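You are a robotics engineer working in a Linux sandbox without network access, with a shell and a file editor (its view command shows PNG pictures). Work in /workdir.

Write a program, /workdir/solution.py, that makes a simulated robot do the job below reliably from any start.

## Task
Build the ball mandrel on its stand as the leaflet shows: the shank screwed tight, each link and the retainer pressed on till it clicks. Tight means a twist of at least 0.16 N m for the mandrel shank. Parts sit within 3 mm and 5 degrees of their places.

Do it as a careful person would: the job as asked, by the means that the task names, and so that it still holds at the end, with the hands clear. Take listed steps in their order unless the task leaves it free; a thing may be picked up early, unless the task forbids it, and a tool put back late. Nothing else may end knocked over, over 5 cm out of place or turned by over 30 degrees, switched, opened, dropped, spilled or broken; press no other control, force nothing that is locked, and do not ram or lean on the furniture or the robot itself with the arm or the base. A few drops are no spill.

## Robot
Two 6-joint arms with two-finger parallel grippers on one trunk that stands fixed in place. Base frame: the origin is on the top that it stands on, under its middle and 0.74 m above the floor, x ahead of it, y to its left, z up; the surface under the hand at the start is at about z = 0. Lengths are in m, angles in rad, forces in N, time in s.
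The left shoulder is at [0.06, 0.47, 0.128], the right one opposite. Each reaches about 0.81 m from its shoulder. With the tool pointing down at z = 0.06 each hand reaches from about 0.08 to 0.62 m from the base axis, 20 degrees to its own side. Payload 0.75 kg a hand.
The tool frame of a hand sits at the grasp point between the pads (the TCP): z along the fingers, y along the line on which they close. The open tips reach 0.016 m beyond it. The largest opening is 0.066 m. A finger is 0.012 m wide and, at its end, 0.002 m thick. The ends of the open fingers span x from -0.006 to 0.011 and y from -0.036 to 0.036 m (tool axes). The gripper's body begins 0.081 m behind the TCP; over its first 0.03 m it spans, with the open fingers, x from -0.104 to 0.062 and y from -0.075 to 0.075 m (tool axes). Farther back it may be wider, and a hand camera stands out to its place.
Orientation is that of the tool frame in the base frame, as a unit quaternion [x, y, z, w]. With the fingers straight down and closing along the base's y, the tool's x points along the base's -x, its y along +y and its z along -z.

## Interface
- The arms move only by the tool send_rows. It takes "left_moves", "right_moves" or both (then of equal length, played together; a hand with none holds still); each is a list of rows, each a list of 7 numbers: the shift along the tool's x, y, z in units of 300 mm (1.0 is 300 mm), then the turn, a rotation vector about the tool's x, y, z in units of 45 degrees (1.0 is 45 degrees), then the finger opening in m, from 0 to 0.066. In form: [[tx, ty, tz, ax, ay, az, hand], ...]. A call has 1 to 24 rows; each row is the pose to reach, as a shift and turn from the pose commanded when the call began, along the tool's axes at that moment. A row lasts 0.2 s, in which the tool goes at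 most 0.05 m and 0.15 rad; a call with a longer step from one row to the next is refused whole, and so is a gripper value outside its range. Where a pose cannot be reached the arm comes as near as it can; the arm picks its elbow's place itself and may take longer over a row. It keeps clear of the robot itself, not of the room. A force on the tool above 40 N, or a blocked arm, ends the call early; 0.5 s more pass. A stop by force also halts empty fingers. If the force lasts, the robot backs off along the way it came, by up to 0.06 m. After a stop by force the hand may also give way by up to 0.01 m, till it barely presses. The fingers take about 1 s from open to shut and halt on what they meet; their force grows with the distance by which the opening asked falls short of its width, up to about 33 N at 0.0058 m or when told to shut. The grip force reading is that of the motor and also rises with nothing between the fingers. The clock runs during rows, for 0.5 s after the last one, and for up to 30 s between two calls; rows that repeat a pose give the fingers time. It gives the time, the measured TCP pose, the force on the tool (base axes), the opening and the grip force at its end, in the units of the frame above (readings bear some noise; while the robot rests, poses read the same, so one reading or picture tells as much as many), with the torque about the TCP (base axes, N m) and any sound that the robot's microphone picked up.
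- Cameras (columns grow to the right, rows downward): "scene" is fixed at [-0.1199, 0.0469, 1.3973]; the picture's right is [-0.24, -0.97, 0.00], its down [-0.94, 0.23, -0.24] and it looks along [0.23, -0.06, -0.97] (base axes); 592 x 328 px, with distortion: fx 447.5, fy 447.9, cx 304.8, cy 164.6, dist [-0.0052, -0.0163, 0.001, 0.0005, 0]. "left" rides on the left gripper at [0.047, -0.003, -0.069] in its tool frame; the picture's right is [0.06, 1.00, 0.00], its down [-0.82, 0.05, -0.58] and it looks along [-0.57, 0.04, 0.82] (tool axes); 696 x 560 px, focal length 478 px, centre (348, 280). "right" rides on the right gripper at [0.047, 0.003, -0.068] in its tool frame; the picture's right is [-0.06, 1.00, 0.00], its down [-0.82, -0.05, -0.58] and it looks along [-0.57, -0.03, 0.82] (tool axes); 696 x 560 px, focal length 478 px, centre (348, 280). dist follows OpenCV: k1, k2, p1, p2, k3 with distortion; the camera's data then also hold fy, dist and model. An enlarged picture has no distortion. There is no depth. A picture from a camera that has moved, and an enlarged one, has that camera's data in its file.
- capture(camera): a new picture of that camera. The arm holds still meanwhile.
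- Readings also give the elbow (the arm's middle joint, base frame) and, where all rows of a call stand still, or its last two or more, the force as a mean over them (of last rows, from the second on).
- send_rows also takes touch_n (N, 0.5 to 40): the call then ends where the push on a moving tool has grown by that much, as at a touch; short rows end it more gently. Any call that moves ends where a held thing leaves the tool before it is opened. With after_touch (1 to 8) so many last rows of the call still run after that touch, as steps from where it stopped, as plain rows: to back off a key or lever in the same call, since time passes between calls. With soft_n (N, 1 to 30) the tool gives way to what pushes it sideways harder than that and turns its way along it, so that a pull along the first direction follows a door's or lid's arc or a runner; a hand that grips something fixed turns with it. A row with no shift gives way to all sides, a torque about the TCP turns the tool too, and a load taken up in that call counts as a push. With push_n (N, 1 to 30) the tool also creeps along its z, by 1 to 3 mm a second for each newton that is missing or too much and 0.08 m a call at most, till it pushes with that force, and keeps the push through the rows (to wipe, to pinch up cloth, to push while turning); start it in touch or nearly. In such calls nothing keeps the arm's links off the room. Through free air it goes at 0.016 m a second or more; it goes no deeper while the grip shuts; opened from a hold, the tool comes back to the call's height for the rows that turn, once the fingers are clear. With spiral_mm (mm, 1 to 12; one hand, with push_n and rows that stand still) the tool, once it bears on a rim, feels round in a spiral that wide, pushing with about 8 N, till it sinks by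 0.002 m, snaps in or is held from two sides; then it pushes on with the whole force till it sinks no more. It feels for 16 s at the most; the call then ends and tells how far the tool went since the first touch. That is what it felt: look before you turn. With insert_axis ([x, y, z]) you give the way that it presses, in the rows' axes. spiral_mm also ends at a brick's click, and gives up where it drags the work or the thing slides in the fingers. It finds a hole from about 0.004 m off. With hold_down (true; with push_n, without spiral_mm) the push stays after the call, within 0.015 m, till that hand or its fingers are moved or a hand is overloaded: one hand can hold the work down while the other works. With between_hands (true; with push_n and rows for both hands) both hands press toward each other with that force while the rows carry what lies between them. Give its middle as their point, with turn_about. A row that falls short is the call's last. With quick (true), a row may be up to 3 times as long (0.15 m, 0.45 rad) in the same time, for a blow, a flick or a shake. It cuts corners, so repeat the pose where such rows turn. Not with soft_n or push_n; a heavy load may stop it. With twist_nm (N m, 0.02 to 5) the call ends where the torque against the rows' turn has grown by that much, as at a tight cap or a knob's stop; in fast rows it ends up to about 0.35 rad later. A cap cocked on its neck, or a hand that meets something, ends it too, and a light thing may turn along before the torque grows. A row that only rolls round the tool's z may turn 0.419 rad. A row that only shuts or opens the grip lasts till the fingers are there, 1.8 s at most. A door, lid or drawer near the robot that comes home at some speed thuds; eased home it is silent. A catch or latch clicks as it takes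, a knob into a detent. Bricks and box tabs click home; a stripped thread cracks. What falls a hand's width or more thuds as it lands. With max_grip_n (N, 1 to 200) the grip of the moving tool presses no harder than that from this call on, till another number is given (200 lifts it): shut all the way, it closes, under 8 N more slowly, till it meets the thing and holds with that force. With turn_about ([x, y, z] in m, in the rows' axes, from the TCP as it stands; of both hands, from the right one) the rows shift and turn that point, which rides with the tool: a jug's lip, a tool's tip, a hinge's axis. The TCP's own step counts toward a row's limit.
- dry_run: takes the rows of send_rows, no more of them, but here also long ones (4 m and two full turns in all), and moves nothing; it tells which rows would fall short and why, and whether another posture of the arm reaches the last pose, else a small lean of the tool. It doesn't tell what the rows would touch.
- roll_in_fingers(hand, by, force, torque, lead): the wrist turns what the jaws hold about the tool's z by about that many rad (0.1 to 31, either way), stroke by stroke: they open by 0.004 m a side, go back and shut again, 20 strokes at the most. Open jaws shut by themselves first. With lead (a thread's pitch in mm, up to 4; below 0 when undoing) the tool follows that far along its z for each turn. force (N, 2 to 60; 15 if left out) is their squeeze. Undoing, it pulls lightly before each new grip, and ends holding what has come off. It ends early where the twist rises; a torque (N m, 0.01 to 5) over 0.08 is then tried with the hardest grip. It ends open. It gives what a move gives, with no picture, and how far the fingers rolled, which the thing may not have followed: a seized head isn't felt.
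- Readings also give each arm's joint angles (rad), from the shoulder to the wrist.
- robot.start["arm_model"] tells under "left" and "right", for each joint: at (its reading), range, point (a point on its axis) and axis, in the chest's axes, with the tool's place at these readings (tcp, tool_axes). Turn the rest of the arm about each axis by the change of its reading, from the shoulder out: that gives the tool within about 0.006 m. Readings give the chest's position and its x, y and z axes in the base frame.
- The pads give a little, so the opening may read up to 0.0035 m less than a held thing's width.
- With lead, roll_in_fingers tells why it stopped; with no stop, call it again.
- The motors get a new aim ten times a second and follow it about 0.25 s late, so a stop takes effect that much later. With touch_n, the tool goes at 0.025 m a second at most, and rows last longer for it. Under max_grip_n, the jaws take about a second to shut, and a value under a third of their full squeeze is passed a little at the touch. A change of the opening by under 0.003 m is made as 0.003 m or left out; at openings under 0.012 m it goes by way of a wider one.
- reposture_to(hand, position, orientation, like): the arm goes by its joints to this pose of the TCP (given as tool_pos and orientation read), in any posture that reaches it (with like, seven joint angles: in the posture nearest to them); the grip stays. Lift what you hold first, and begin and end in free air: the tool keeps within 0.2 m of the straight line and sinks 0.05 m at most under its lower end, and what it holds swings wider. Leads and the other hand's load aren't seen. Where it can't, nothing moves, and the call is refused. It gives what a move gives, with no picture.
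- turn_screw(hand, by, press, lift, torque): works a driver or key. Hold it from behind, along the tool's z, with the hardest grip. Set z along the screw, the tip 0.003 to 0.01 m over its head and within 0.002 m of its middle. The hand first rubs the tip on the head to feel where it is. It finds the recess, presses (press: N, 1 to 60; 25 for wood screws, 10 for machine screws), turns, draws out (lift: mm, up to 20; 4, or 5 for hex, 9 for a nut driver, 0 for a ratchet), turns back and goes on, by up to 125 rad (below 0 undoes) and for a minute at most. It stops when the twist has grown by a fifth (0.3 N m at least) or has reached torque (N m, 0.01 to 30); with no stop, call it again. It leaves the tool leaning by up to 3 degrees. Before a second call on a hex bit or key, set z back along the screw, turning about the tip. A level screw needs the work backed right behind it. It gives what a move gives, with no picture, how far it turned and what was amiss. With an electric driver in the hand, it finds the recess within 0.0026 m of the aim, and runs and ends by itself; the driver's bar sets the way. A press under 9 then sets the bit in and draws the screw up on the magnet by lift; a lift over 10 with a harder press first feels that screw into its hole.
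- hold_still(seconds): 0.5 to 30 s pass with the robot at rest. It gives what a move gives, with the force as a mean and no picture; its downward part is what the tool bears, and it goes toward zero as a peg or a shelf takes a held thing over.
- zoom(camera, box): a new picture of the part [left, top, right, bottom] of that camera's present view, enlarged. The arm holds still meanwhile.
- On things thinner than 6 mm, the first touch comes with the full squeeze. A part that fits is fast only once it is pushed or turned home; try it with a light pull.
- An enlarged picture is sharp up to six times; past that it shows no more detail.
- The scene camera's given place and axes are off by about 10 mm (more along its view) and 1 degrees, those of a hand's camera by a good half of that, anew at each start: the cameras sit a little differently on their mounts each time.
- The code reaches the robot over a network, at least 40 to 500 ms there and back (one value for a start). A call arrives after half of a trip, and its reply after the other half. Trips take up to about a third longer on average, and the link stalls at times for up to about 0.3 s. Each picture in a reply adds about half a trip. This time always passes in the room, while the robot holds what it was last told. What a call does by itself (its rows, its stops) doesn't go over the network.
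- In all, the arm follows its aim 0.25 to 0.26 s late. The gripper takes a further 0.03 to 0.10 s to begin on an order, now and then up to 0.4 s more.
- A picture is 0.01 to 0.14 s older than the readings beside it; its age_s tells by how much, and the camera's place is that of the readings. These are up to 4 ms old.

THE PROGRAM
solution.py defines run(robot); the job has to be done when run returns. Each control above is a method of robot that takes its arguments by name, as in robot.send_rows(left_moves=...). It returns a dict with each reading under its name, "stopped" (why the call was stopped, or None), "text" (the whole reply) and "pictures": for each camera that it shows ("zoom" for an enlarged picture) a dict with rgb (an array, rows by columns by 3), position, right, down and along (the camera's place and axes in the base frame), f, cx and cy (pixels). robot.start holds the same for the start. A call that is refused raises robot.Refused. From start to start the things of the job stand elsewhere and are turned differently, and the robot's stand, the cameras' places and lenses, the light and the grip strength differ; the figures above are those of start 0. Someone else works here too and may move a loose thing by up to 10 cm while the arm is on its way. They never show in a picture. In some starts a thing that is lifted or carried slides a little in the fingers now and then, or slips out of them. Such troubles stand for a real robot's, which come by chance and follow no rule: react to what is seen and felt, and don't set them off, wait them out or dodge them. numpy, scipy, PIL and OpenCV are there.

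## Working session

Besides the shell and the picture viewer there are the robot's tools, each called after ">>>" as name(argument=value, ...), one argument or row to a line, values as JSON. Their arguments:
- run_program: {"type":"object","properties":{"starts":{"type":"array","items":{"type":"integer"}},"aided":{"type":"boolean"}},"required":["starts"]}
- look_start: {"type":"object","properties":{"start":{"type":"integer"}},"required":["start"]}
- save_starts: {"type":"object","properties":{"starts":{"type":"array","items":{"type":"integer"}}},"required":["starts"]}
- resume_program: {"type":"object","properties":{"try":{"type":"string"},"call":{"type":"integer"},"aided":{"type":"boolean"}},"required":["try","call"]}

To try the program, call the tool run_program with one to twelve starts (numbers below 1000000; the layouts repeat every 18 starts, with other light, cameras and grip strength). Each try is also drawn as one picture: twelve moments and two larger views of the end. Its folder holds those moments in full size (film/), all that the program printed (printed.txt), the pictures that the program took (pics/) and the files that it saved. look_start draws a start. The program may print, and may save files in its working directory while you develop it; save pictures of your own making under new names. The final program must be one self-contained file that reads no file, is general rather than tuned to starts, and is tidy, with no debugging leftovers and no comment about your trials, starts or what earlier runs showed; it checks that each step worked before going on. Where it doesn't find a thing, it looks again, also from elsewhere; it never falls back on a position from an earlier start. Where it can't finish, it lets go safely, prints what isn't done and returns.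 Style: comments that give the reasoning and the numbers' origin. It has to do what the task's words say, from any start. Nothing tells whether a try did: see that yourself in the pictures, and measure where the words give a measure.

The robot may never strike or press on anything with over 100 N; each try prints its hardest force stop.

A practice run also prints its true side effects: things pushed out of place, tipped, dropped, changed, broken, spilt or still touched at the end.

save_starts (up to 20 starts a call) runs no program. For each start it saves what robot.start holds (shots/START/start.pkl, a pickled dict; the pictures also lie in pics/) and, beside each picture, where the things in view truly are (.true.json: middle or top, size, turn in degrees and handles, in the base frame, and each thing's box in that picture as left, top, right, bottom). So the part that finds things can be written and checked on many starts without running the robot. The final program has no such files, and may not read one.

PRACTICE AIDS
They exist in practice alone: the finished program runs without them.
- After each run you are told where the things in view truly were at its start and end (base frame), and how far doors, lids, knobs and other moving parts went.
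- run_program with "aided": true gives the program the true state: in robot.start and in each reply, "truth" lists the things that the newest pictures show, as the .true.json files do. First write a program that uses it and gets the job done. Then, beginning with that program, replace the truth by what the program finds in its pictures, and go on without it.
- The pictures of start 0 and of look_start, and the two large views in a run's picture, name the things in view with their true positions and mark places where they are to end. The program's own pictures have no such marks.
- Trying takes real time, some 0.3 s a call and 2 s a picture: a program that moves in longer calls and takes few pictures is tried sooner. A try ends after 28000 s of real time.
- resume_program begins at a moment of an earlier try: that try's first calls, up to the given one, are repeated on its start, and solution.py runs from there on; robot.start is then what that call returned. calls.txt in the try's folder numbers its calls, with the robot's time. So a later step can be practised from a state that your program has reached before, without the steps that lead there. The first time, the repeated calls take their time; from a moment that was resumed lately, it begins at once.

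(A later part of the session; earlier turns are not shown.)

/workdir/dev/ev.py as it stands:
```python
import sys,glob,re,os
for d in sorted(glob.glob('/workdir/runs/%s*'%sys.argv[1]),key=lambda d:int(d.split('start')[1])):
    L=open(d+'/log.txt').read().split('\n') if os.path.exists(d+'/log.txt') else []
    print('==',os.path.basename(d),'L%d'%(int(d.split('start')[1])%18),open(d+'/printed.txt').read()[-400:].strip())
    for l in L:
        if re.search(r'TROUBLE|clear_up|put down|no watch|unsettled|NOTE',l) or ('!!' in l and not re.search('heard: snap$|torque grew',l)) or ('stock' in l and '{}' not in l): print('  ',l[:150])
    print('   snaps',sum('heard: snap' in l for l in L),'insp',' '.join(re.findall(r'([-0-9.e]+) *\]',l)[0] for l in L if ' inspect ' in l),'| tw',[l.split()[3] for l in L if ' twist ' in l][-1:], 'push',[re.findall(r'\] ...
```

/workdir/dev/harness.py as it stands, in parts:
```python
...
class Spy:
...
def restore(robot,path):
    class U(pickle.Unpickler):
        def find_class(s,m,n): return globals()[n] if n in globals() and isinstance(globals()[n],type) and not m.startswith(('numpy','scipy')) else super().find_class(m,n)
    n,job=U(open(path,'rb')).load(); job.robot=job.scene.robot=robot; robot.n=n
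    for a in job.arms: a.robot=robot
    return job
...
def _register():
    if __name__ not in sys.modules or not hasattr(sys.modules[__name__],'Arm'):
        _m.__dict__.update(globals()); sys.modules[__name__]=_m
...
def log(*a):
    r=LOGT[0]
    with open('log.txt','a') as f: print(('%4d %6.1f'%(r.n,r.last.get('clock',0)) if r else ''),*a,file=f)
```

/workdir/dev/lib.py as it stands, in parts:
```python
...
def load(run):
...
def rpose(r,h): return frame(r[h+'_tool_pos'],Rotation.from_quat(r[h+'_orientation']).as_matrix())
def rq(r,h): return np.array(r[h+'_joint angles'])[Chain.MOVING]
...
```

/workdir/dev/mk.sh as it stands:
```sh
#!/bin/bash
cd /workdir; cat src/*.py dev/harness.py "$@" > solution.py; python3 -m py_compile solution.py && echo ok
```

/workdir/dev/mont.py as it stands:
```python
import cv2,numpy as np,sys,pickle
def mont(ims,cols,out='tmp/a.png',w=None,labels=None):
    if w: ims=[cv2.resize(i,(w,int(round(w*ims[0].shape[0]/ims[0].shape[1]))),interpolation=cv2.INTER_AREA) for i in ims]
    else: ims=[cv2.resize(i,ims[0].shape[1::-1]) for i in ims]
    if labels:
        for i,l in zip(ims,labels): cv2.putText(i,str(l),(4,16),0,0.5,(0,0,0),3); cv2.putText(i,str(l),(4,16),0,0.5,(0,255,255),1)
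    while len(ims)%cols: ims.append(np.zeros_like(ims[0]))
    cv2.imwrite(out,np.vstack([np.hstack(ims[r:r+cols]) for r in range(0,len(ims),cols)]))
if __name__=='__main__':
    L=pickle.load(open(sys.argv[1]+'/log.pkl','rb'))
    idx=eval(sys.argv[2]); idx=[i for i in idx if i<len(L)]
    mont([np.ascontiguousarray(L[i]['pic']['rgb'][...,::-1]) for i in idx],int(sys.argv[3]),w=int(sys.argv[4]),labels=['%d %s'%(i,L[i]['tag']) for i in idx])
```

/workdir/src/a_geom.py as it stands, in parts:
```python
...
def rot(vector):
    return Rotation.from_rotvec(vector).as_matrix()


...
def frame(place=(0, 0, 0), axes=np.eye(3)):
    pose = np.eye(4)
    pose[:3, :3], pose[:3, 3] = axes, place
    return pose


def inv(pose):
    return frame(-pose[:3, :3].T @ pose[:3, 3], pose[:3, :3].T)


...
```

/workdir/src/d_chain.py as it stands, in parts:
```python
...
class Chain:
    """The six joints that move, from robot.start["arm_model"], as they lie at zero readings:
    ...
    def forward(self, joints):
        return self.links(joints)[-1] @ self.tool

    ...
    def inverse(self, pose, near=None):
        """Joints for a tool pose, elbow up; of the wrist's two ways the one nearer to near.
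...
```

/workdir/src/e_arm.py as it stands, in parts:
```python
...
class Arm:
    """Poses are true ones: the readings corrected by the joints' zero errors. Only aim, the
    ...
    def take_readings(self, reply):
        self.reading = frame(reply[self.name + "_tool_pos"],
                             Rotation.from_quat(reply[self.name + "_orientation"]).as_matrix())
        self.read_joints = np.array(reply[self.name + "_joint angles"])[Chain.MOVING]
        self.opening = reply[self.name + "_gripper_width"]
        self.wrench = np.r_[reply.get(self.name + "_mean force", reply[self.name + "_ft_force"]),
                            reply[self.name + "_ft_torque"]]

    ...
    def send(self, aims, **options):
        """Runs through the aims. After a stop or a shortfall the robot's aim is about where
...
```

```bash
cd /workdir; python3 dev/ev.py 024 | cut -c1-160 | head -120
```

```text
== 024_start37 L1 Stopped: the right hand met something. Not done: shank, ball, steel link, ball, black link, ball, retainer.
    103  194.0   !! right stopped in row 4 (right hand): the held thing left the tool; the commanded pose is now the measured one
    103  194.0 TROUBLE the shank slipped out of the fingers
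    123  232.4 put down shank [0.177 0.066 0.027] 90
    154  285.1   !! right stops so far: 1, the hardest at 40 N | stopped in row 3 (right hand): the force on the tool passed its limit at 40 N (the readi
    154  285.1 TROUBLE the right arm was stopped on its way
    156  287.1   !! right stops so far: 2, the hardest at 49 N | stopped in row 3 (right hand): the force on the tool passed its limit at 49 N (the readi
    156  287.1   clear_up: the right arm was stopped on its way
    158  289.3   !! right stops so far: 3, the hardest at 49 N | stopped in row 4 (right hand): the force on the tool passed its limit at 40 N (the readi
    158  289.3   clear_up: the right arm was stopped on its way
    160  291.3   !! right stops so far: 4, the hardest at 49 N | stopped in row 4 (right hand): the force on the tool passed its limit at 40 N (the readi
    160  291.3   clear_up: the right arm was stopped on its way
    162  293.4   !! right stops so far: 5, the hardest at 49 N | stopped in row 3 (right hand): the force on the tool passed its limit at 40 N (the readi
    162  293.4 TROUBLE the right arm was stopped on its way
    164  296.3 put down shank [0.155 0.013 0.025] 90
    196  350.5   !! right stops so far: 5, the hardest at 49 N | stopped in row 6 (right hand): the held thing left the tool; the commanded pose is now t
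    196  350.5 TROUBLE the shank slipped out of the fingers
    238  421.1   unsettled [-0.6 -0.1 -3.  -0.2  0.4  0.3] 1.5 2
    289  501.5   !! right right hand out of reach, approached as far as the arm can: row 3 (row 3: joint 6 at its end (1 is at the shoulder); short by 0.
    292  505.9   !! right right hand out of reach, approached as far as the arm can: row 1 (row 1: joint 6 at its end (1 is at the shoulder); short by 0.
    294  508.7   !! right right hand out of reach, approached as far as the arm can: row 1 (row 1: joint 6 at its end (1 is at the shoulder); short by 0.
    296  511.8   !! right right hand out of reach, approached as far as the arm can: row 1 (row 1: joint 6 at its end (1 is at the shoulder); short by 0.
    298  514.7   !! right right hand out of reach, approached as far as the arm can: row 1 (row 1: joint 6 at its end (1 is at the shoulder); short by 0.
    301  518.7   !! right right hand out of reach, approached as far as the arm can: row 1 (row 1: joint 6 at its end (1 is at the shoulder); short by 0.
    301  518.7 TROUBLE the right hand met something
    337  580.6   !! right right hand out of reach, approached as far as the arm can: row 3 (row 3: joint 6 at its end (1 is at the shoulder); short by 0.
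    339  583.6   !! right right hand out of reach, approached as far as the arm can: row 1 (row 1: joint 6 at its end (1 is at the shoulder); short by 0.
    341  586.5   !! right right hand out of reach, approached as far as the arm can: row 1 (row 1: joint 6 at its end (1 is at the shoulder); short by 0.
    343  589.5   !! right right hand out of reach, approached as far as the arm can: row 1 (row 1: joint 6 at its end (1 is at the shoulder); short by 0.
    345  592.4   !! right right hand out of reach, approached as far as the arm can: row 1 (row 1: joint 6 at its end (1 is at the shoulder); short by 0.
    349  597.7   !! right right hand out of reach, approached as far as the arm can: row 1 (row 1: joint 6 at its end (1 is at the shoulder); short by 0.
    349  597.7 TROUBLE the right hand met something
    388  665.5   !! right right hand out of reach, approached as far as the arm can: row 3 (row 3: joint 6 at its end (1 is at the shoulder); short by 0.
    394  674.1   !! right right hand out of reach, approached as far as the arm can: row 1 (row 1: joint 6 at its end (1 is at the shoulder); short by 0.
    396  676.8   !! right right hand out of reach, approached as far as the arm can: row 1 (row 1: joint 6 at its end (1 is at the shoulder); short by 0.
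    398  679.9   !! right right hand out of reach, approached as far as the arm can: row 1 (row 1: joint 6 at its end (1 is at the shoulder); short by 0.
    400  682.6   !! right right hand out of reach, approached as far as the arm can: row 1 (row 1: joint 6 at its end (1 is at the shoulder); short by 0.
    402  685.5   !! right right hand out of reach, approached as far as the arm can: row 1 (row 1: joint 6 at its end (1 is at the shoulder); short by 0.
    404  688.4   !! right right hand out of reach, approached as far as the arm can: row 1 (row 1: joint 6 at its end (1 is at the shoulder); short by 0.
    407  692.4   !! right right hand out of reach, approached as far as the arm can: row 1 (row 1: joint 6 at its end (1 is at the shoulder); short by 0.
    407  692.4 TROUBLE the right hand met something
    444  757.1   !! right right hand out of reach, approached as far as the arm can: row 3 (row 3: joint 6 at its end (1 is at the shoulder); short by 0.
    446  760.0   !! right right hand out of reach, approached as far as the arm can: row 1 (row 1: joint 6 at its end (1 is at the shoulder); short by 0.
    448  762.9   !! right right hand out of reach, approached as far as the arm can: row 1 (row 1: joint 6 at its end (1 is at the shoulder); short by 0.
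    452  768.3   !! right right hand out of reach, approached as far as the arm can: row 1 (row 1: joint 6 at its end (1 is at the shoulder); short by 0.
    452  768.3 TROUBLE the right hand met something
   snaps 0 insp 6.97 7.05 7.14 7.04 | tw [] push []
== 024_start38 L2 Stopped: the right hand met something. Not done: shank, ball, steel link, ball, black link, ball, retainer.
    187  241.0   !! right right hand out of reach, approached as far as the arm can: row 3 (row 3: joint 6 at its end (1 is at the shoulder); short by 0.
    194  248.3   !! right right hand out of reach, approached as far as the arm can: row 1 (row 1: joint 6 at its end (1 is at the shoulder); short by 0.
    196  250.3   !! right right hand out of reach, approached as far as the arm can: row 1 (row 1: joint 6 at its end (1 is at the shoulder); short by 0.
    198  252.6   !! right right hand out of reach, approached as far as the arm can: row 1 (row 1: joint 6 at its end (1 is at the shoulder); short by 0.
    200  254.6   !! right right hand out of reach, approached as far as the arm can: row 1 (row 1: joint 6 at its end (1 is at the shoulder); short by 0.
    202  256.8   !! right right hand out of reach, approached as far as the arm can: row 1 (row 1: joint 6 at its end (1 is at the shoulder); short by 0.
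    204  258.8   !! right right hand out of reach, approached as far as the arm can: row 1 (row 1: joint 6 at its end (1 is at the shoulder); short by 0.
    206  260.7   !! right right hand out of reach, approached as far as the arm can: row 1 (row 1: joint 6 at its end (1 is at the shoulder); short by 0.
    206  260.7 TROUBLE the right hand met something
    251  318.8   !! right right hand out of reach, approached as far as the arm can: row 3 (row 3: joint 6 at its end (1 is at the shoulder); short by 0.
    257  325.0   !! right right hand out of reach, approached as far as the arm can: row 1 (row 1: joint 6 at its end (1 is at the shoulder); short by 0.
    259  327.0   !! right right hand out of reach, approached as far as the arm can: row 1 (row 1: joint 6 at its end (1 is at the shoulder); short by 0.
    261  329.3   !! right right hand out of reach, approached as far as the arm can: row 1 (row 1: joint 6 at its end (1 is at the shoulder); short by 0.
    263  331.5   !! right right hand out of reach, approached as far as the arm can: row 1 (row 1: joint 6 at its end (1 is at the shoulder); short by 0.
    266  334.4   !! right right hand out of reach, approached as far as the arm can: row 1 (row 1: joint 6 at its end (1 is at the shoulder); short by 0.
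    266  334.4 TROUBLE the right hand met something
    297  374.9   unsettled [-0.3  0.6  3.1 -0.1  0.  -0. ] 0.7 2
    312  393.3   !! right right hand out of reach, approached as far as the arm can: row 3 (row 3: joint 6 at its end (1 is at the shoulder); short by 0.
    317  398.4   unsettled [ 0.3 -0.5  3.4 -0.1  0.2 -0.3] 1.2 3
    319  400.8   !! right right hand out of reach, approached as far as the arm can: row 1 (row 1: joint 6 at its end (1 is at the shoulder); short by 0.
    321  403.1   !! right right hand out of reach, approached as far as the arm can: row 1 (row 1: joint 6 at its end (1 is at the shoulder); short by 0.
    326  408.1   unsettled [0.3 0.1 3.3 0.  0.1 0.2] 1.2 3
    328  410.5   !! right right hand out of reach, approached as far as the arm can: row 1 (row 1: joint 6 at its end (1 is at the shoulder); short by 0.
    330  412.6   !! right right hand out of reach, approached as far as the arm can: row 1 (row 1: joint 6 at its end (1 is at the shoulder); short by 0.
    335  417.7   unsettled [ 1.1  0.5  0.8  0.5 -0.2  0.1] 1.2 3
    337  419.9   !! right right hand out of reach, approached as far as the arm can: row 1 (row 1: joint 6 at its end (1 is at the shoulder); short by 0.
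    339  421.9   !! right right hand out of reach, approached as far as the arm can: row 1 (row 1: joint 6 at its end (1 is at the shoulder); short by 0.
    342  425.1   !! right right hand out of reach, approached as far as the arm can: row 1 (row 1: joint 6 at its end (1 is at the shoulder); short by 0.
    344  427.4   !! right right hand out of reach, approached as far as the arm can: row 1 (row 1: joint 6 at its end (1 is at the shoulder); short by 0.
    346  429.6   !! right right hand out of reach, approached as far as the arm can: row 1 (row 1: joint 6 at its end (1 is at the shoulder); short by 0.
    348  431.6   !! right right hand out of reach, approached as far as the arm can: row 1 (row 1: joint 6 at its end (1 is at the shoulder); short by 0.
    352  435.4   !! right right hand out of reach, approached as far as the arm can: row 1 (row 1: joint 6 at its end (1 is at the shoulder); short by 0.
    352  435.4 TROUBLE the right hand met something
    393  489.0   !! right right hand out of reach, approached as far as the arm can: row 3 (row 3: joint 6 at its end (1 is at the shoulder); short by 0.
    398  494.3   !! right right hand out of reach, approached as far as the arm can: row 1 (row 1: joint 6 at its end (1 is at the shoulder); short by 0.
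    400  496.3   !! right right hand out of reach, approached as far as the arm can: row 1 (row 1: joint 6 at its end (1 is at the shoulder); short by 0.
    402  498.6   !! right right hand out of reach, approached as far as the arm can: row 1 (row 1: joint 6 at its end (1 is at the shoulder); short by 0.
    404  500.6   !! right right hand out of reach, approached as far as the arm can: row 1 (row 1: joint 6 at its end (1 is at the shoulder); short by 0.
    409  505.7   unsettled [ 1.8  1.   1.2  0.6 -0.3  0.1] 1.2 3
    411  507.9   !! right right hand out of reach, approached as far as the arm can: row 1 (row 1: joint 6 at its end (1 is at the shoulder); short by 0.
    413  510.0   !! right right hand out of reach, approached as far as the arm can: row 1 (row 1: joint 6 at its end (1 is at the shoulder); short by 0.
    416  513.3   !! right right hand out of reach, approached as far as the arm can: row 1 (row 1: joint 6 at its end (1 is at the shoulder); short by 0.
    418  515.3   !! right right hand out of reach, approached as far as the arm can: row 1 (row 1: joint 6 at its end (1 is at the shoulder); short by 0.
    420  517.5   !! right right hand out of reach, approached as far as the arm can: row 1 (row 1: joint 6 at its end (1 is at the shoulder); short by 0.
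    422  519.6   !! right right hand out of reach, approached as far as the arm can: row 1 (row 1: joint 6 at its end (1 is at the shoulder); short by 0.
    426  523.4   !! right right hand out of reach, approached as far as the arm can: row 1 (row 1: joint 6 at its end (1 is at the shoulder); short by 0.
    426  523.4 TROUBLE the right hand met something
    467  578.0   !! right right hand out of reach, approached as far as the arm can: row 3 (row 3: joint 6 at its end (1 is at the shoulder); short by 0.
    469  580.2   !! right right hand out of reach, approached as far as the arm can: row 1 (row 1: joint 6 at its end (1 is at the shoulder); short by 0.
    471  582.2   !! right right hand out of reach, approached as far as the arm can: row 1 (row 1: joint 6 at its end (1 is at the shoulder); short by 0.
    475  586.1   !! right right hand out of reach, approached as far as the arm can: row 1 (row 1: joint 6 at its end (1 is at the shoulder); short by 0.
    475  586.1 TROUBLE the right hand met something
    520  645.5   !! right right hand out of reach, approached as far as the arm can: row 3 (row 3: joint 6 at its end (1 is at the shoulder); short by 0.
    522  647.7   !! right right hand out of reach, approached as far as the arm can: row 1 (row 1: joint 6 at its end (1 is at the shoulder); short by 0.
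    524  650.0   !! right right hand out of reach, approached as far as the arm can: row 1 (row 1: joint 6 at its end (1 is at the shoulder); short by 0.
    528  653.8   !! right right hand out of reach, approached as far as the arm can: row 1 (row 1: joint 6 at its end (1 is at the shoulder); short by 0.
    528  653.8 TROUBLE the right hand met something
    564  703.2   !! right right hand out of reach, approached as far as the arm can: row 3 (row 3: joint 6 at its end (1 is at the shoulder); short by 0.
    567  706.5   !! right right hand out of reach, approached as far as the arm can: row 1 (row 1: joint 6 at its end (1 is at the shoulder); short by 0.
    569  708.5   !! right right hand out of reach, approached as far as the arm can: row 1 (row 1: joint 6 at its end (1 is at the shoulder); short by 0.
    571  710.8   !! right right hand out of reach, approached as far as the arm can: row 1 (row 1: joint 6 at its end (1 is at the shoulder); short by 0.
    573  712.8   !! right right hand out of reach, approached as far as the arm can: row 1 (row 1: joint 6 at its end (1 is at the shoulder); short by 0.
    576  715.6   !! right right hand out of reach, approached as far as the arm can: row 1 (row 1: joint 6 at its end (1 is at the shoulder); short by 0.
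    576  715.6 TROUBLE the right hand met something
    614  767.3   !! right right hand out of reach, approached as far as the arm can: row 3 (row 3: joint 6 at its end (1 is at the shoulder); short by 0.
    616  769.6   !! right right hand out of reach, approached as far as the arm can: row 1 (row 1: joint 6 at its end (1 is at the shoulder); short by 0.
    618  771.6   !! right right hand out of reach, approached as far as the arm can: row 1 (row 1: joint 6 at its end (1 is at the shoulder); short by 0.
    623  776.5   !! right right hand out of reach, approached as far as the arm can: row 1 (row 1: joint 6 at its end (1 is at the shoulder); short by 0.
    623  776.5 TROUBLE the right hand met something
   snaps 0 insp 7.21 6.78 6.77 6.67 6.55 6.54 6.39 6.25 | tw [] push []
== 024_start39 L3 Stopped: the shank lies otherwise than it seemed. Not done: shank, ball, steel link, ball, black link, ball, retainer.
     67  102.8 TROUBLE the shank lies otherwise than it seemed
```

```bash
cd /workdir && grep -n -m1 -A32 'above shank' runs/024_start38/log.txt | cut -c1-330; python3 - <<'E'
import pickle,numpy as np
L=pickle.load(open('runs/024_start38/log.pkl','rb'))
print(L['start']['arm_model']['right']['range'], L['start']['arm_model']['left']['range'])
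for n,name,kw,r in L['events']:
    if 176<=n<=196:
        print(n,name,r['text'][:200].replace('\n',' | ') if name=='dry_run' else (r.get('right_joint angles'), len(kw.get('right_moves',[])), np.round(kw.get('right_moves',[[0]])[-1],3)))
E
```

```text
111: 154  203.7 above shank right 60 0 1.01 [ 1.03  0.42  1.45  0.    1.27 -0.02]
112- 157  205.9   top 0.67 [ 0.6  0.1 -1.3  0.1 -0.5]
113- 164  213.9   top 0.48 [ 0.2 -0.3  0.1  0.2 -0.5]
114- 175  227.7   watch left 0.53
115- 182  233.9 screw -2.72 2.68 [-0.01  0.04 -0.01  0.05  0.03]
116- 185  238.6   stroke -2.15 [ 0.7  0.  -2.3] 0.09 False
117- 187  241.0   !! right right hand out of reach, approached as far as the arm can: row 3 (row 3: joint 6 at its end (1 is at the shoulder); short by 0.002 m and 0.192 rad)
118- 194  248.3   !! right right hand out of reach, approached as far as the arm can: row 1 (row 1: joint 6 at its end (1 is at the shoulder); short by 0.002 m and 0.349 rad)
119- 194  248.3   stroke -3.05 [ 2.  -0.3  0.3] 0.02 False
120- 196  250.3   !! right right hand out of reach, approached as far as the arm can: row 1 (row 1: joint 6 at its end (1 is at the shoulder); short by 0.001 m and 0.384 rad)
121- 198  252.6   !! right right hand out of reach, approached as far as the arm can: row 1 (row 1: joint 6 at its end (1 is at the shoulder); short by 0.001 m and 0.332 rad)
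122- 198  252.6   stroke -3.05 [ 1.5 -0.7  0.3] -0.0 False
123- 200  254.6   !! right right hand out of reach, approached as far as the arm can: row 1 (row 1: joint 6 at its end (1 is at the shoulder); short by 0.001 m and 0.384 rad)
124- 202  256.8   !! right right hand out of reach, approached as far as the arm can: row 1 (row 1: joint 6 at its end (1 is at the shoulder); short by 0.002 m and 0.332 rad)
125- 202  256.8   stroke -3.05 [ 1.5 -1.   0.9] -0.08 False
126- 204  258.8   !! right right hand out of reach, approached as far as the arm can: row 1 (row 1: joint 6 at its end (1 is at the shoulder); short by 0.001 m and 0.384 rad)
127- 206  260.7   !! right right hand out of reach, approached as far as the arm can: row 1 (row 1: joint 6 at its end (1 is at the shoulder); short by 0.003 m and 0.017 rad)
128- 206  260.7 TROUBLE the right hand met something
129- 213  276.1 checkpoint on0
130- 215  279.3   watch right 0.15
131- 216  279.3    view 0.89 0.75 stack [ 1.7  1.4 -2.1] seen [-0.4 -0.6  7.3] cam [ 0.4  6.6 -3.1] tilt [-1.8 -0.2  0. ]
132- 216  279.3   inspect shank [-0.1   0.07  6.78]
133- 218  281.9 above shank right 60 0 1.01 [ 1.03  0.42  1.45  0.    1.27 -0.02]
134- 222  285.0   top 0.68 [ 0.9  0.2 -0.8  0.2 -0.6]
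135- 227  290.9   top 0.49 [ 0.2 -0.1  0.7  0.1 -0.5]
136- 237  303.2   watch left 0.55
137- 244  309.5 screw -2.72 2.68 [-0.03 -0.03 -0.02  0.04  0.06]
138- 249  316.1   stroke -2.13 [0.6 0.2 1.4] 0.06 False
139- 251  318.8   !! right right hand out of reach, approached as far as the arm can: row 3 (row 3: joint 6 at its end (1 is at the shoulder); short by 0.001 m and 0.175 rad)
140- 257  325.0   !! right right hand out of reach, approached as far as the arm can: row 1 (row 1: joint 6 at its end (1 is at the shoulder); short by 0.001 m and 0.314 rad)
141- 257  325.0   stroke -3.05 [ 1.5 -0.6  1.2] -0.12 False
142- 259  327.0   !! right right hand out of reach, approached as far as the arm can: row 1 (row 1: joint 6 at its end (1 is at the shoulder); short by 0.001 m and 0.384 rad)
143- 261  329.3   !! right right hand out of reach, approached as far as the arm can: row 1 (row 1: joint 6 at its end (1 is at the shoulder); short by 0.001 m and 0.332 rad)
[[-3.05433, 3.05433], [-1.81514, 1.22173], [0.0, 0.0], [0.03491, 3.10669], [-3.05433, 3.05433], [-1.8326, 2.19911], [-3.05433, 3.05433]] [[-3.05433, 3.05433], [-1.81514, 1.22173], [0.0, 0.0], [0.03491, 3.10669], [-3.05433, 3.05433], [-1.8326, 2.19911], [-3.05433, 3.05433]]
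176 dry_run every row is in reach
177 dry_run every row is in reach
178 send_rows ([1.066, 0.421, 0.0, 1.443, -0.072, 1.293, 0.0], 3, array([ 0.   ,  0.   ,  0.   , -0.   ,  0.   ,  0.038,  0.056]))
179 send_rows ([1.066, 0.421, 0.0, 1.443, -0.072, 1.292, 0.024], 3, array([0.   , 0.   , 0.   , 0.   , 0.   , 0.038, 0.056]))
180 send_rows ([1.066, 0.421, 0.0, 1.445, -0.072, 1.29, 0.063], 3, array([ 0.   ,  0.   ,  0.   , -0.   ,  0.   ,  0.038,  0.056]))
181 send_rows ([1.066, 0.421, 0.0, 1.445, -0.07, 1.293, 0.089], 3, array([ 0.   ,  0.   ,  0.   , -0.   , -0.   ,  0.038,  0.056]))
182 send_rows ([1.066, 0.421, 0.0, 1.445, -0.07, 1.292, 0.113], 3, array([ 0.   ,  0.   ,  0.   , -0.   ,  0.   ,  0.038,  0.056]))
183 send_rows ([1.066, 0.421, 0.0, 1.445, -0.072, 1.29, -2.435], 8, array([ 0.   ,  0.   ,  0.   , -0.   , -0.   , -3.261,  0.056]))
184 send_rows ([1.068, 0.421, 0.0, 1.443, -0.073, 1.292, -2.436], 2, array([0., 0., 0., 0., 0., 0., 0.]))
185 send_rows ([1.066, 0.421, 0.0, 1.443, -0.073, 1.292, -2.159], 2, array([ 0.   ,  0.   ,  0.   , -0.   , -0.   ,  0.369,  0.   ]))
186 send_rows ([1.066, 0.421, 0.0, 1.445, -0.073, 1.29, -2.15], 2, array([0.   , 0.   , 0.   , 0.   , 0.   , 0.   , 0.056]))
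187 send_rows ([1.07, 0.421, 0.0, 1.445, -0.075, 1.288, -3.058], 14, array([ 0.   ,  0.   ,  0.   ,  0.   ,  0.   , -6.142,  0.056]))
188 send_rows ([1.07, 0.421, 0.0, 1.449, -0.075, 1.283, -3.058], 2, array([-0.   ,  0.003,  0.006,  0.004, -0.005, -0.   ,  0.056]))
189 send_rows ([1.07, 0.421, 0.0, 1.449, -0.072, 1.285, -3.058], 2, array([-0.   ,  0.004,  0.   ,  0.003, -0.001,  0.001,  0.056]))
190 send_rows ([1.07, 0.421, 0.0, 1.449, -0.075, 1.285, -3.06], 2, array([ 0.001,  0.005,  0.003,  0.002, -0.   , -0.   ,  0.056]))
191 send_rows ([1.07, 0.421, 0.0, 1.449, -0.075, 1.281, -3.06], 2, array([ 0.001,  0.004,  0.008,  0.001, -0.004,  0.   ,  0.056]))
192 send_rows ([1.068, 0.421, 0.0, 1.449, -0.075, 1.285, -3.058], 2, array([-0.001,  0.003,  0.   ,  0.004, -0.002,  0.   ,  0.056]))
193 send_rows ([1.07, 0.422, 0.0, 1.449, -0.072, 1.286, -3.061], 2, array([0., 0., 0., 0., 0., 0., 0.]))
194 send_rows ([1.07, 0.422, 0.0, 1.449, -0.072, 1.286, -3.061], 2, array([ 0.   ,  0.   , -0.   ,  0.   , -0.   , -0.427,  0.   ]))
195 send_rows ([1.07, 0.424, 0.0, 1.45, -0.073, 1.286, -3.058], 2, array([0.   , 0.   , 0.   , 0.   , 0.   , 0.   , 0.056]))
196 send_rows ([1.068, 0.424, 0.0, 1.45, -0.075, 1.285, -3.058], 16, array([ 0.   ,  0.   ,  0.   , -0.   , -0.   , -7.298,  0.056]))
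```

```bash
cd /workdir && grep -v '^ *[0-9]* *[0-9.]*      \[' runs/024_start37/log.txt | sed -n '22,75p' | cut -c1-260; echo; grep -v '^ *[0-9]* *[0-9.]*      \[' runs/024_start42/log.txt | grep -v 'out of reach' | sed -n '24,62p' | cut -c1-260
```

```text
  48   90.9   identified retainer 0.98 [ 0.37  -0.308  0.009] 0
  82  143.1   identified shank 0.55 [ 0.281 -0.023  0.019] 90
  86  160.5   identified steel link 0.88 [ 0.34  -0.227  0.011] 103
  86  160.5 stock; missing {}
  90  174.4 pick shank right slant 95 cost 11.74 open 0.056 [ 1.41  0.34  1.8   0.1   0.97 -1.37] [ 0.113 -0.062  0.019]
  92  175.8   loose 0.87 [ 1.2  0.3 -2.1] 0.13 0.63
  96  182.4   loose 0.86 [ 0.5  0.1 -1.7] 0.05 0.56
  99  188.3   shut 0.0376 [ 0.4  0.1  0.4 -0.  -0.  -0.2] 5.0
 101  190.4   held 0.79 [ 6.1 -0.1  7. ] slant 96.2 side -0.4 w 0.0376
 103  194.0   !! right stopped in row 4 (right hand): the held thing left the tool; the commanded pose is now the measured one
 103  194.0 TROUBLE the shank slipped out of the fingers
 107  199.6   identified shank 0.79 [ 0.12  -0.029  0.019] 90
 107  199.6 stock; missing {}
 110  211.4 pick shank right slant 95 cost 12.02 open 0.056 [ 1.41  0.44  1.64  0.1   1.05 -1.49] [ 0.12  -0.029  0.019]
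 111  211.4   loose 0.88 [ 0.9  0.3 -2.1] 0.12 0.64
 115  217.9   loose 0.84 [ 0.5 -0.1 -1.8] 0.04 0.54
 119  225.2   shut 0.0374 [ 0.6  0.8  0.4  0.1 -0.1 -0.1] 4.1
 121  227.4   held 0.8 [6.1 0.  7.2] slant 96.3 side 0.0 w 0.0374
 123  232.4 put down shank [0.177 0.066 0.027] 90
 140  258.9   identified shank 0.8 [0.168 0.057 0.019] 90
 140  258.9 stock; missing {}
 142  267.2 pick shank right slant 85 cost 2.51 open 0.056 [ 1.39  0.85  0.91 -0.04  1.46 -0.49] [0.168 0.057 0.019]
 143  267.2   loose 0.8 [ 1.9  0.2 -1.9] 0.12 0.68
 147  274.1   loose 0.81 [-0.  -1.1 -0.8] 0.07 0.69
 150  280.0   shut 0.037 [-0.5  1.   0.8  0.2  0.3  0. ] 1.2
 152  282.2   held 0.76 [ 5.3 -0.   7. ] slant 83.0 side 0.1 w 0.037
 154  285.1   !! right stops so far: 1, the hardest at 40 N | stopped in row 3 (right hand): the force on the tool passed its limit at 40 N (the readings are from after the stop); the commanded pose is now the measured one
 154  285.1 TROUBLE the right arm was stopped on its way
 156  287.1   !! right stops so far: 2, the hardest at 49 N | stopped in row 3 (right hand): the force on the tool passed its limit at 49 N (the readings are from after the stop); the commanded pose is now the measured one
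 156  287.1   clear_up: the right arm was stopped on its way
 158  289.3   !! right stops so far: 3, the hardest at 49 N | stopped in row 4 (right hand): the force on the tool passed its limit at 40 N (the readings are from after the stop); the commanded pose is now the measured one
 158  289.3   clear_up: the right arm was stopped on its way
 160  291.3   !! right stops so far: 4, the hardest at 49 N | stopped in row 4 (right hand): the force on the tool passed its limit at 40 N (the readings are from after the stop); the commanded pose is now the measured one
 160  291.3   clear_up: the right arm was stopped on its way
 162  293.4   !! right stops so far: 5, the hardest at 49 N | stopped in row 3 (right hand): the force on the tool passed its limit at 40 N (the readings are from after the stop); the commanded pose is now the measured one
 162  293.4 TROUBLE the right arm was stopped on its way
 164  296.3 put down shank [0.155 0.013 0.025] 90
 182  323.9   identified shank 0.89 [0.15  0.009 0.019] 90
 182  323.9 stock; missing {}
 184  331.9 pick shank right slant 75 cost 1.48 open 0.056 [1.38 0.8  1.02 0.   1.58 0.01] [0.15  0.009 0.019]
 186  333.2   loose 0.84 [ 2.   0.2 -1.7] 0.13 0.67
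 190  339.4   loose 0.72 [-0.3 -0.6 -1.1] -0.03 0.74
 195  347.9   shut 0.037 [-0.1  0.1 -1.  -0.2  0.   0. ] 0.1
 196  350.5   !! right stops so far: 5, the hardest at 49 N | stopped in row 6 (right hand): the held thing left the tool; the commanded pose is now the measured one
 196  350.5 TROUBLE the shank slipped out of the fingers
 200  355.7   identified shank 0.87 [ 0.104 -0.011  0.019] 90
 200  355.7 stock; missing {}
 202  364.0 pick shank right slant 65 cost 1.31 open 0.056 [1.43 0.84 0.99 0.09 1.74 0.2 ] [ 0.104 -0.011  0.019]
 203  364.0   loose 0.8 [ 2.   0.3 -1.1] 0.12 0.6
 210  374.5   loose 0.79 [-0.  -0.2 -1. ] 0.03 0.55
 220  390.0   shut 0.0376 [-0.5  0.5 -1.2  0.   0.1  0.2] -0.1
 222  392.2   held 0.74 [ 4.  -0.1  9.6] slant 63.0 side 0.5 w 0.0376
 224  399.4 carry shank 170 0.43 [ 0.73  0.86  1.08  0.84  1.93 -2.23]
 226  403.9   watch left 0.29

  49   73.5 stock; missing {}
  51   93.7 pick shank right slant 75 cost 1.73 open 0.056 [ 1.52  0.84  0.95 -0.22  1.5  -0.95] [0.136 0.049 0.019]
  53   94.7   loose 0.83 [ 2.8  0.7 -1.1] 0.23 0.72
  57   99.5   loose 0.74 [ 0.4 -0.2 -0.3] 0.29 0.61
  60  103.7   shut 0.0374 [-0.1  0.1  1.5  0.  -0.  -0. ] 4.4
  62  105.5   held 0.73 [ 6.  -0.1  7.1] slant 75.1 side -0.5 w 0.0374
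  64  107.3   !! right stops so far: 1, the hardest at 40 N | stopped in row 3 (right hand): the force on the tool passed its limit at 40 N (the readings are from after the stop); the commanded pose is now the measured one
  64  107.3 TROUBLE the right arm was stopped on its way
  66  108.8   !! right stops so far: 2, the hardest at 40 N | stopped in row 4 (right hand): the force on the tool passed its limit at 40 N (the readings are from after the stop); the commanded pose is now the measured one
  66  108.8   clear_up: the right arm was stopped on its way
 128  175.8   identified steel link 0.64 [0.495 0.012 0.011] 103
 148  200.3 stock; missing {'shank': 1}
 150  200.3   identified ball 0.87 [0.247 0.118 0.009] 0
 151  200.3   identified ball 0.89 [0.317 0.07  0.009] 0
 152  200.3   identified black link 0.83 [ 0.194 -0.119  0.011] 103
 153  200.3   identified ball 0.92 [0.433 0.027 0.009] 0
 154  200.3   identified retainer 0.88 [ 0.056 -0.132  0.009] 0
 156  200.3   identified steel link 0.72 [ 0.391 -0.179  0.011] 103
 233  277.2 stock; missing {'shank': 1}
 233  277.2 TROUBLE the shank is nowhere to be seen
 235  282.7 put down shank [0.139 0.057 0.024] 90
 249  301.5   identified shank 0.78 [0.139 0.05  0.019] 90
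 249  301.5 stock; missing {}
 251  308.7 pick shank right slant 75 cost 1.77 open 0.056 [ 1.51  0.87  0.89 -0.2   1.55 -0.84] [0.139 0.05  0.019]
 252  308.7   loose 0.82 [ 3.   0.9 -0.6] 0.2 0.73
 261  318.6   loose 0.76 [ 0.1 -0.2 -0.1] 0.22 0.63
 272  331.0   shut 0.037 [-0.4  0.   0.6  0.1  0.2  0.2] 0.3
 274  332.8   held 0.68 [5.2 0.  8.3] slant 74.3 side 0.0 w 0.037
 276  334.4   !! right stops so far: 3, the hardest at 40 N | stopped in row 3 (right hand): the force on the tool passed its limit at 40 N (the readings are from after the stop); the commanded pose is now the measured one
 276  334.4 TROUBLE the right arm was stopped on its way
 278  336.0   !! right stops so far: 4, the hardest at 40 N | stopped in row 3 (right hand): the force on the tool passed its limit at 40 N (the readings are from after the stop); the commanded pose is now the measured one
 278  336.0   clear_up: the right arm was stopped on its way
 280  337.4   !! right stops so far: 5, the hardest at 40 N | stopped in row 4 (right hand): the force on the tool passed its limit at 40 N (the readings are from after the stop); the commanded pose is now the measured one
 280  337.4   clear_up: the right arm was stopped on its way
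 282  338.9   !! right stops so far: 6, the hardest at 40 N | stopped in row 4 (right hand): the force on the tool passed its limit at 40 N (the readings are from after the stop); the commanded pose is now the measured one
 282  338.9   clear_up: the right arm was stopped on its way
 284  340.2   !! right stops so far: 7, the hardest at 40 N | stopped in row 4 (right hand): the force on the tool passed its limit at 40 N (the readings are from after the stop); the commanded pose is now the measured one
 284  340.2 TROUBLE the right arm was stopped on its way
 286  342.3 put down shank [0.155 0.014 0.026] 90
```

View /workdir/runs/024_start37/film.png

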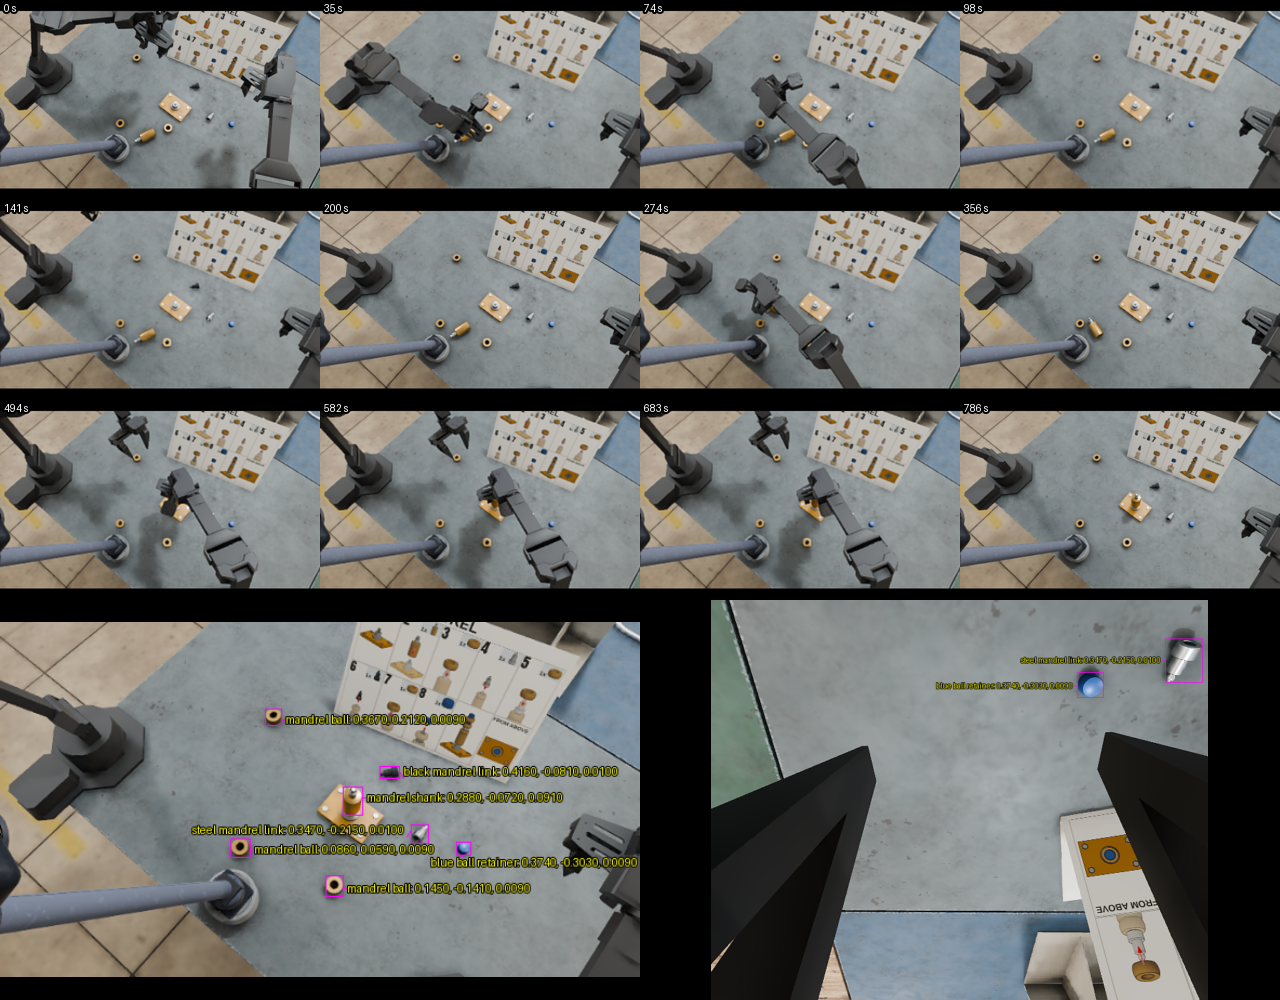

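```bash
cd /workdir && cat > dev/t10.py <<'E'
import sys; sys.path.insert(0,'/workdir/dev')
from lib import *
D=pickle.load(open(glob.glob('runs/%s*'%sys.argv[1])[0]+'/log.pkl','rb')); h=sys.argv[2]
ch=Chain(D['start']['arm_model'][h],frame(D['start']['chest position']))
last=None
for n,name,kw,r in D['events']:
    if name!='send_rows' or h+'_moves' not in kw: continue
    if n in eval(sys.argv[3]):
        P=rpose(last,h); q=rq(last,h); print(n,'from',P[:3,3],q,last[h+'_ft_force'],last[h+'_ft_torque'],len(kw[h+'_moves']))
        for row in kw[h+'_moves'][:5]:
            T=P@frame(np.array(row[:3])*.3,rot(np.array(row[3:6])*np.pi/4)); q2=ch.inverse(T,q); print('    ',T[:3,3].round(3),(q2-q).round(3)); q=q2
        print('  end',rpose(r,h)[:3,3],rq(r,h),r[h+'_ft_force'],r[h+'_ft_torque'],r['stopped'])
    last=r
E
python3 dev/t10.py 024_start42 right '(64,66,276,278,280,286)' | cut -c1-200;  python3 dev/t10.py 024_start37 right '(154,156)' | cut -c1-200
```

```text
64 from [0.1247 0.0517 0.0578] [ 1.538  0.855  0.824 -0.241  1.67  -0.977] [-0.7, -0.5, -10.3] [0.24, -0.03, 0.01] 22
     [0.125 0.054 0.097] [ 0.002 -0.081  0.014 -0.01  -0.006 -0.   ]
     [0.125 0.054 0.11 ] [ 0.    -0.025 -0.     0.     0.    -0.   ]
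     [0.125 0.054 0.11 ] [0. 0. 0. 0. 0. 0.]
     [0.138 0.043 0.103] [-0.056 -0.003  0.021  0.084  0.02  -0.077]
     [0.149 0.032 0.098] [-0.056 -0.004  0.021  0.084  0.02  -0.077]
  end [0.1263 0.0515 0.0627] [ 1.538  0.848  0.822 -0.248  1.674 -0.979] [0.9, 3.1, -2.7] [-0.19, -0.07, -0.04] stopped in row 3 (right hand): the force on the tool passed its limit at 40 N (the readi
66 from [0.1263 0.0515 0.0627] [ 1.538  0.848  0.822 -0.248  1.674 -0.979] [0.9, 3.1, -2.7] [-0.19, -0.07, -0.04] 19
     [0.126 0.055 0.102] [-0.    -0.074 -0.001 -0.     0.    -0.   ]
     [0.126 0.055 0.141] [-0.    -0.075  0.     0.    -0.    -0.   ]
     [0.126 0.055 0.141] [0. 0. 0. 0. 0. 0.]
     [0.127 0.051 0.136] [-0.012 -0.007  0.028  0.024 -0.009  0.102]
     [0.129 0.047 0.13 ] [-0.012 -0.007  0.028  0.024 -0.009  0.102]
  end [0.1257 0.0515 0.0654] [ 1.538  0.843  0.822 -0.246  1.676 -0.981] [-0.6, 3.9, -2.9] [-0.22, -0.03, -0.06] stopped in row 4 (right hand): the force on the tool passed its limit at 40 N (the read
276 from [0.1278 0.055  0.0682] [ 1.524  0.874  0.747 -0.22   1.724 -0.864] [0.4, 1.9, -10.4] [0.24, 0.05, 0.02] 22
     [0.128 0.056 0.107] [-0.002 -0.089  0.029  0.005 -0.016  0.006]
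     [0.128 0.056 0.125] [-0.    -0.033  0.    -0.    -0.     0.   ]
     [0.128 0.056 0.125] [0. 0. 0. 0. 0. 0.]
     [0.14  0.045 0.117] [-0.055 -0.005  0.028  0.082  0.015 -0.085]
     [0.151 0.034 0.111] [-0.055 -0.005  0.028  0.082  0.015 -0.085]
  end [0.1273 0.0543 0.0672] [ 1.524  0.871  0.759 -0.218  1.717 -0.862] [1.0, 7.5, -2.5] [-0.2, 0.07, -0.04] stopped in row 3 (right hand): the force on the tool passed its limit at 40 N (the reading
278 from [0.1273 0.0543 0.0672] [ 1.524  0.871  0.759 -0.218  1.717 -0.862] [1.0, 7.5, -2.5] [-0.2, 0.07, -0.04] 3
     [0.148 0.04  0.072] [-0.044 -0.053  0.082  0.008 -0.021  0.096]
     [0.161 0.03  0.075] [-0.029 -0.036  0.056  0.005 -0.014  0.064]
     [0.161 0.03  0.075] [0. 0. 0. 0. 0. 0.]
  end [0.1622 0.0269 0.042 ] [ 1.447  0.85   0.892 -0.202  1.681 -0.71 ] [1.3, 3.5, -2.8] [-0.22, 0.0, -0.05] stopped in row 3 (right hand): the force on the tool passed its limit at 40 N (the reading
280 from [0.1622 0.0269 0.042 ] [ 1.447  0.85   0.892 -0.202  1.681 -0.71 ] [1.3, 3.5, -2.8] [-0.22, 0.0, -0.05] 21
     [0.192 0.013 0.064] [-0.067 -0.058  0.032  0.009  0.012  0.036]
     [ 0.221 -0.003  0.085] [-0.067 -0.059  0.033  0.009  0.012  0.036]
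     [ 0.247 -0.021  0.106] [-0.067 -0.059  0.033  0.009  0.012  0.036]
     [ 0.272 -0.042  0.126] [-0.067 -0.059  0.033  0.009  0.012  0.036]
     [ 0.294 -0.065  0.145] [-0.067 -0.059  0.033  0.009  0.012  0.036]
  end [ 0.2153 -0.0077  0.0383] [ 1.321  0.822  0.969 -0.185  1.695 -0.646] [-5.4, -11.0, -5.9] [-0.21, -0.02, 0.01] stopped in row 4 (right hand): the force on the tool passed its limit at 40 N (the 
286 from [ 0.2135 -0.0006  0.0646] [ 1.326  0.771  0.962 -0.18   1.693 -0.649] [0.2, 2.1, -2.6] [-0.25, -0.04, -0.05] 6
     [0.2   0.003 0.066] [ 0.016  0.001 -0.011  0.035  0.011  0.145]
     [0.186 0.007 0.068] [ 0.016  0.    -0.01   0.035  0.011  0.146]
     [0.171 0.01  0.071] [ 0.016  0.    -0.01   0.035  0.011  0.146]
     [0.157 0.014 0.073] [ 0.016  0.    -0.01   0.035  0.011  0.146]
     [0.148 0.015 0.075] [ 0.01   0.    -0.006  0.021  0.007  0.09 ]
  end [0.1484 0.0142 0.073 ] [ 1.4    0.775  0.92  -0.023  1.742  0.017] [-3.7, -17.3, -6.5] [0.26, -0.14, 0.0] None
154 from [0.1609 0.0666 0.0597] [ 1.393  0.855  0.789 -0.021  1.593 -0.475] [0.8, 4.7, -11.5] [0.28, -0.11, -0.03] 24
     [0.161 0.069 0.098] [-0.    -0.076  0.008  0.    -0.001  0.005]
     [0.161 0.069 0.116] [ 0.    -0.032 -0.001 -0.     0.     0.   ]
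     [0.161 0.069 0.116] [0. 0. 0. 0. 0. 0.]
     [0.169 0.057 0.109] [-0.048 -0.002  0.029  0.08   0.024 -0.111]
     [0.176 0.045 0.104] [-0.048 -0.002  0.029  0.08   0.024 -0.111]
  end [0.1604 0.0677 0.0684] [ 1.393  0.848  0.773 -0.017  1.607 -0.476] [-0.8, -4.7, -4.4] [0.07, 0.0, 0.01] stopped in row 3 (right hand): the force on the tool passed its limit at 40 N (the reading
156 from [0.1604 0.0677 0.0684] [ 1.393  0.848  0.773 -0.017  1.607 -0.476] [-0.8, -4.7, -4.4] [0.07, 0.0, 0.01] 3
     [0.162 0.053 0.071] [-0.    -0.089  0.155 -0.021 -0.079 -0.126]
     [0.163 0.036 0.073] [-0.001 -0.09   0.156 -0.021 -0.079 -0.127]
     [0.163 0.036 0.073] [0. 0. 0. 0. 0. 0.]
  end [0.1597 0.0409 0.0215] [ 1.395  0.836  0.96  -0.044  1.52  -0.632] [-2.9, -14.7, -6.2] [0.22, -0.1, 0.02] stopped in row 3 (right hand): the force on the tool passed its limit at 49 N (the readi
```

```bash
cd /workdir && cat > tmp/x1.py <<'E'

def run(robot):
    robot=Spy(robot); _register()
    job=restore(robot,'/workdir/runs/024_start42/ck_prepared.pkl') if 0 else None
    import pickle
    st=pickle.load(open('/workdir/runs/024_start42/log.pkl','rb'))['start']
    class R: pass
    r=R(); r.start=st; r.Refused=robot.Refused
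    arm=Arm(r,'right'); arm.robot=robot
    ev=[e for e in pickle.load(open('/workdir/runs/024_start42/log.pkl','rb'))['events'] if e[0]==61][0]
    arm.take_readings(ev[3]); arm.aim=arm.reading; arm.grip=0
    def go(dq,n,rest=0):
        q=arm.chain.inverse(arm.aim,arm.read_joints); b=arm.read_joints.copy()
        base=arm.aim@inv(arm.chain.forward(q))
        aims=[base@arm.chain.forward(q+np.array(dq)*(k+1)/n) for k in range(n)]
        arm.send(aims+aims[-1:]*rest)
        print(dq[1:3],n,'gone',(arm.read_joints-b)[1:3].round(3),'q',arm.read_joints[1:3],'z',arm.reading[2,3],'F',arm.wrench[:3],round(arm.pushing,1),arm.cut_short)
    go([0,0,0,0,0,0],2)
    for n in (12,8,5,4,3):
        go([0,-.15,0,0,0,0],n); go([0,0,0,0,0,0],2); go([0,0,0,0,0,0],2); go([0,.15,0,0,0,0],6,1)
E
dev/mk.sh tmp/x1.py; sed -n 58,64p runs/024_start42/calls.txt
```

```text
ok
58 101.2 s send_rows
59 102.3 s send_rows
60 103.7 s send_rows
61 105.5 s send_rows
62 105.7 s capture
63 106.1 s dry_run
64 107.3 s send_rows
```

>>> resume_program(
  try="024_start42",
  call=61,
)

```text
start 42: the program ran to its end; ended at 137 s after 21 calls; force stops 1, the hardest at 40 N; side effects: mdl shank is still touched; picture: runs/025_start42/film.png
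truly, at the start (base frame, m): mandrel ball middle [0.243, 0.119, 0.009], turned -24.0 degrees; mandrel ball middle [0.312, 0.072, 0.009], turned -55.0 degrees; mandrel ball middle [0.427, 0.029, 0.009], turned -152.0 degrees; mandrel shank middle [0.124, 0.058, 0.019], turned 143.0 degrees; steel mandrel link middle [0.389, -0.18, 0.01], turned -56.0 degrees; black mandrel link middle [0.189, -0.109, 0.01], turned 101.0 degrees; blue ball retainer middle [0.054, -0.129, 0.009], turned -117.0 degrees; leaflet middle [0.594, -0.189, 0.133], turned -97.0 degrees
truly, at the end (base frame, m): mandrel ball middle [0.243, 0.119, 0.009], turned -24.0 degrees; mandrel ball middle [0.312, 0.072, 0.009], turned -55.0 degrees; mandrel ball middle [0.427, 0.029, 0.009], turned -152.0 degrees; mandrel shank middle [0.123, 0.046, 0.019], turned 53.0 degrees; steel mandrel link middle [0.389, -0.18, 0.01], turned -56.0 degrees; black mandrel link middle [0.189, -0.109, 0.01], turned 101.0 degrees; blue ball retainer middle [0.054, -0.129, 0.009], turned -117.0 degrees
[0, 0] 2 gone [ 0.    -0.002] q [0.855 0.822] z 0.0586 F [ -0.13   0.48 -10.82] -10.2 False
[-0.15, 0] 12 gone [-0.145 -0.009] q [0.71  0.813] z 0.1371 F [-0.1 13.3 -6.8] -7.1 False
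[0, 0] 2 gone [0. 0.] q [0.71  0.813] z 0.1376 F [ 0.15 12.53 -6.7 ] -6.9 False
[0, 0] 2 gone [-0.001  0.   ] q [0.709 0.813] z 0.138 F [ 0.4  12.03 -6.56] -6.8 False
[0.15, 0] 6 gone [0.111 0.007] q [0.82 0.82] z 0.0769 F [ -0.1 -13.6  -6.2] -7.1 False
[-0.15, 0] 8 gone [-0.108 -0.003] q [0.712 0.817] z 0.1353 F [ 0.4 13.5 -5.1] -5.4 False
[0, 0] 2 gone [-0.002  0.   ] q [0.71  0.817] z 0.1362 F [ 0.42 10.11 -6.89] -7.2 False
[0, 0] 2 gone [-0.001 -0.002] q [0.709 0.815] z 0.1367 F [ 0.37  8.81 -7.36] -7.6 False
[0.15, 0] 6 gone [0.115 0.002] q [0.824 0.817] z 0.0759 F [  0.4 -14.2  -6.5] -7.5 False
[-0.15, 0] 5 gone [-0.115  0.003] q [0.709 0.82 ] z 0.1357 F [-0.3 16.7 -5.8] -6.3 False
[0, 0] 2 gone [-0.006  0.002] q [0.703 0.822] z 0.1383 F [ 0.9  21.32 -3.03] -3.9 False
[0, 0] 2 gone [0. 0.] q [0.703 0.822] z 0.1386 F [ 0.64 20.54 -3.45] -4.2 False
[0.15, 0] 6 gone [ 0.114 -0.002] q [0.817 0.82 ] z 0.0787 F [-0.7 -9.7 -4.8] -5.5 False
[-0.15, 0] 4 gone [-0.105 -0.012] q [0.712 0.808] z 0.1371 F [-0.2  7.8 -8.1] -8.1 False
[0, 0] 2 gone [0. 0.] q [0.712 0.808] z 0.1378 F [ 0.38  9.24 -7.84] -7.9 False
[0, 0] 2 gone [ 0.    -0.002] q [0.712 0.806] z 0.1383 F [ 0.29  9.23 -7.96] -8.1 False
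[0.15, 0] 6 gone [0.105 0.004] q [0.817 0.81 ] z 0.0818 F [-0.8  3.5 -0.6] -0.7 False
[-0.15, 0] 3 gone [-0.011 -0.012] q [0.806 0.798] z 0.0911 F [-0.1  2.  -1.2] -1.5 True
[0, 0] 2 gone [0.    0.001] q [0.806 0.799] z 0.0907 F [ 0.05  0.27 -1.8 ] -2.2 False
[0, 0] 2 gone [0. 0.] q [0.806 0.799] z 0.0903 F [ 0.12  0.24 -1.7 ] -2.1 False
[0.15, 0] 6 gone [0.121 0.016] q [0.927 0.815] z 0.0232 F [-1.3 11.1 11.9] 13.6 False
```

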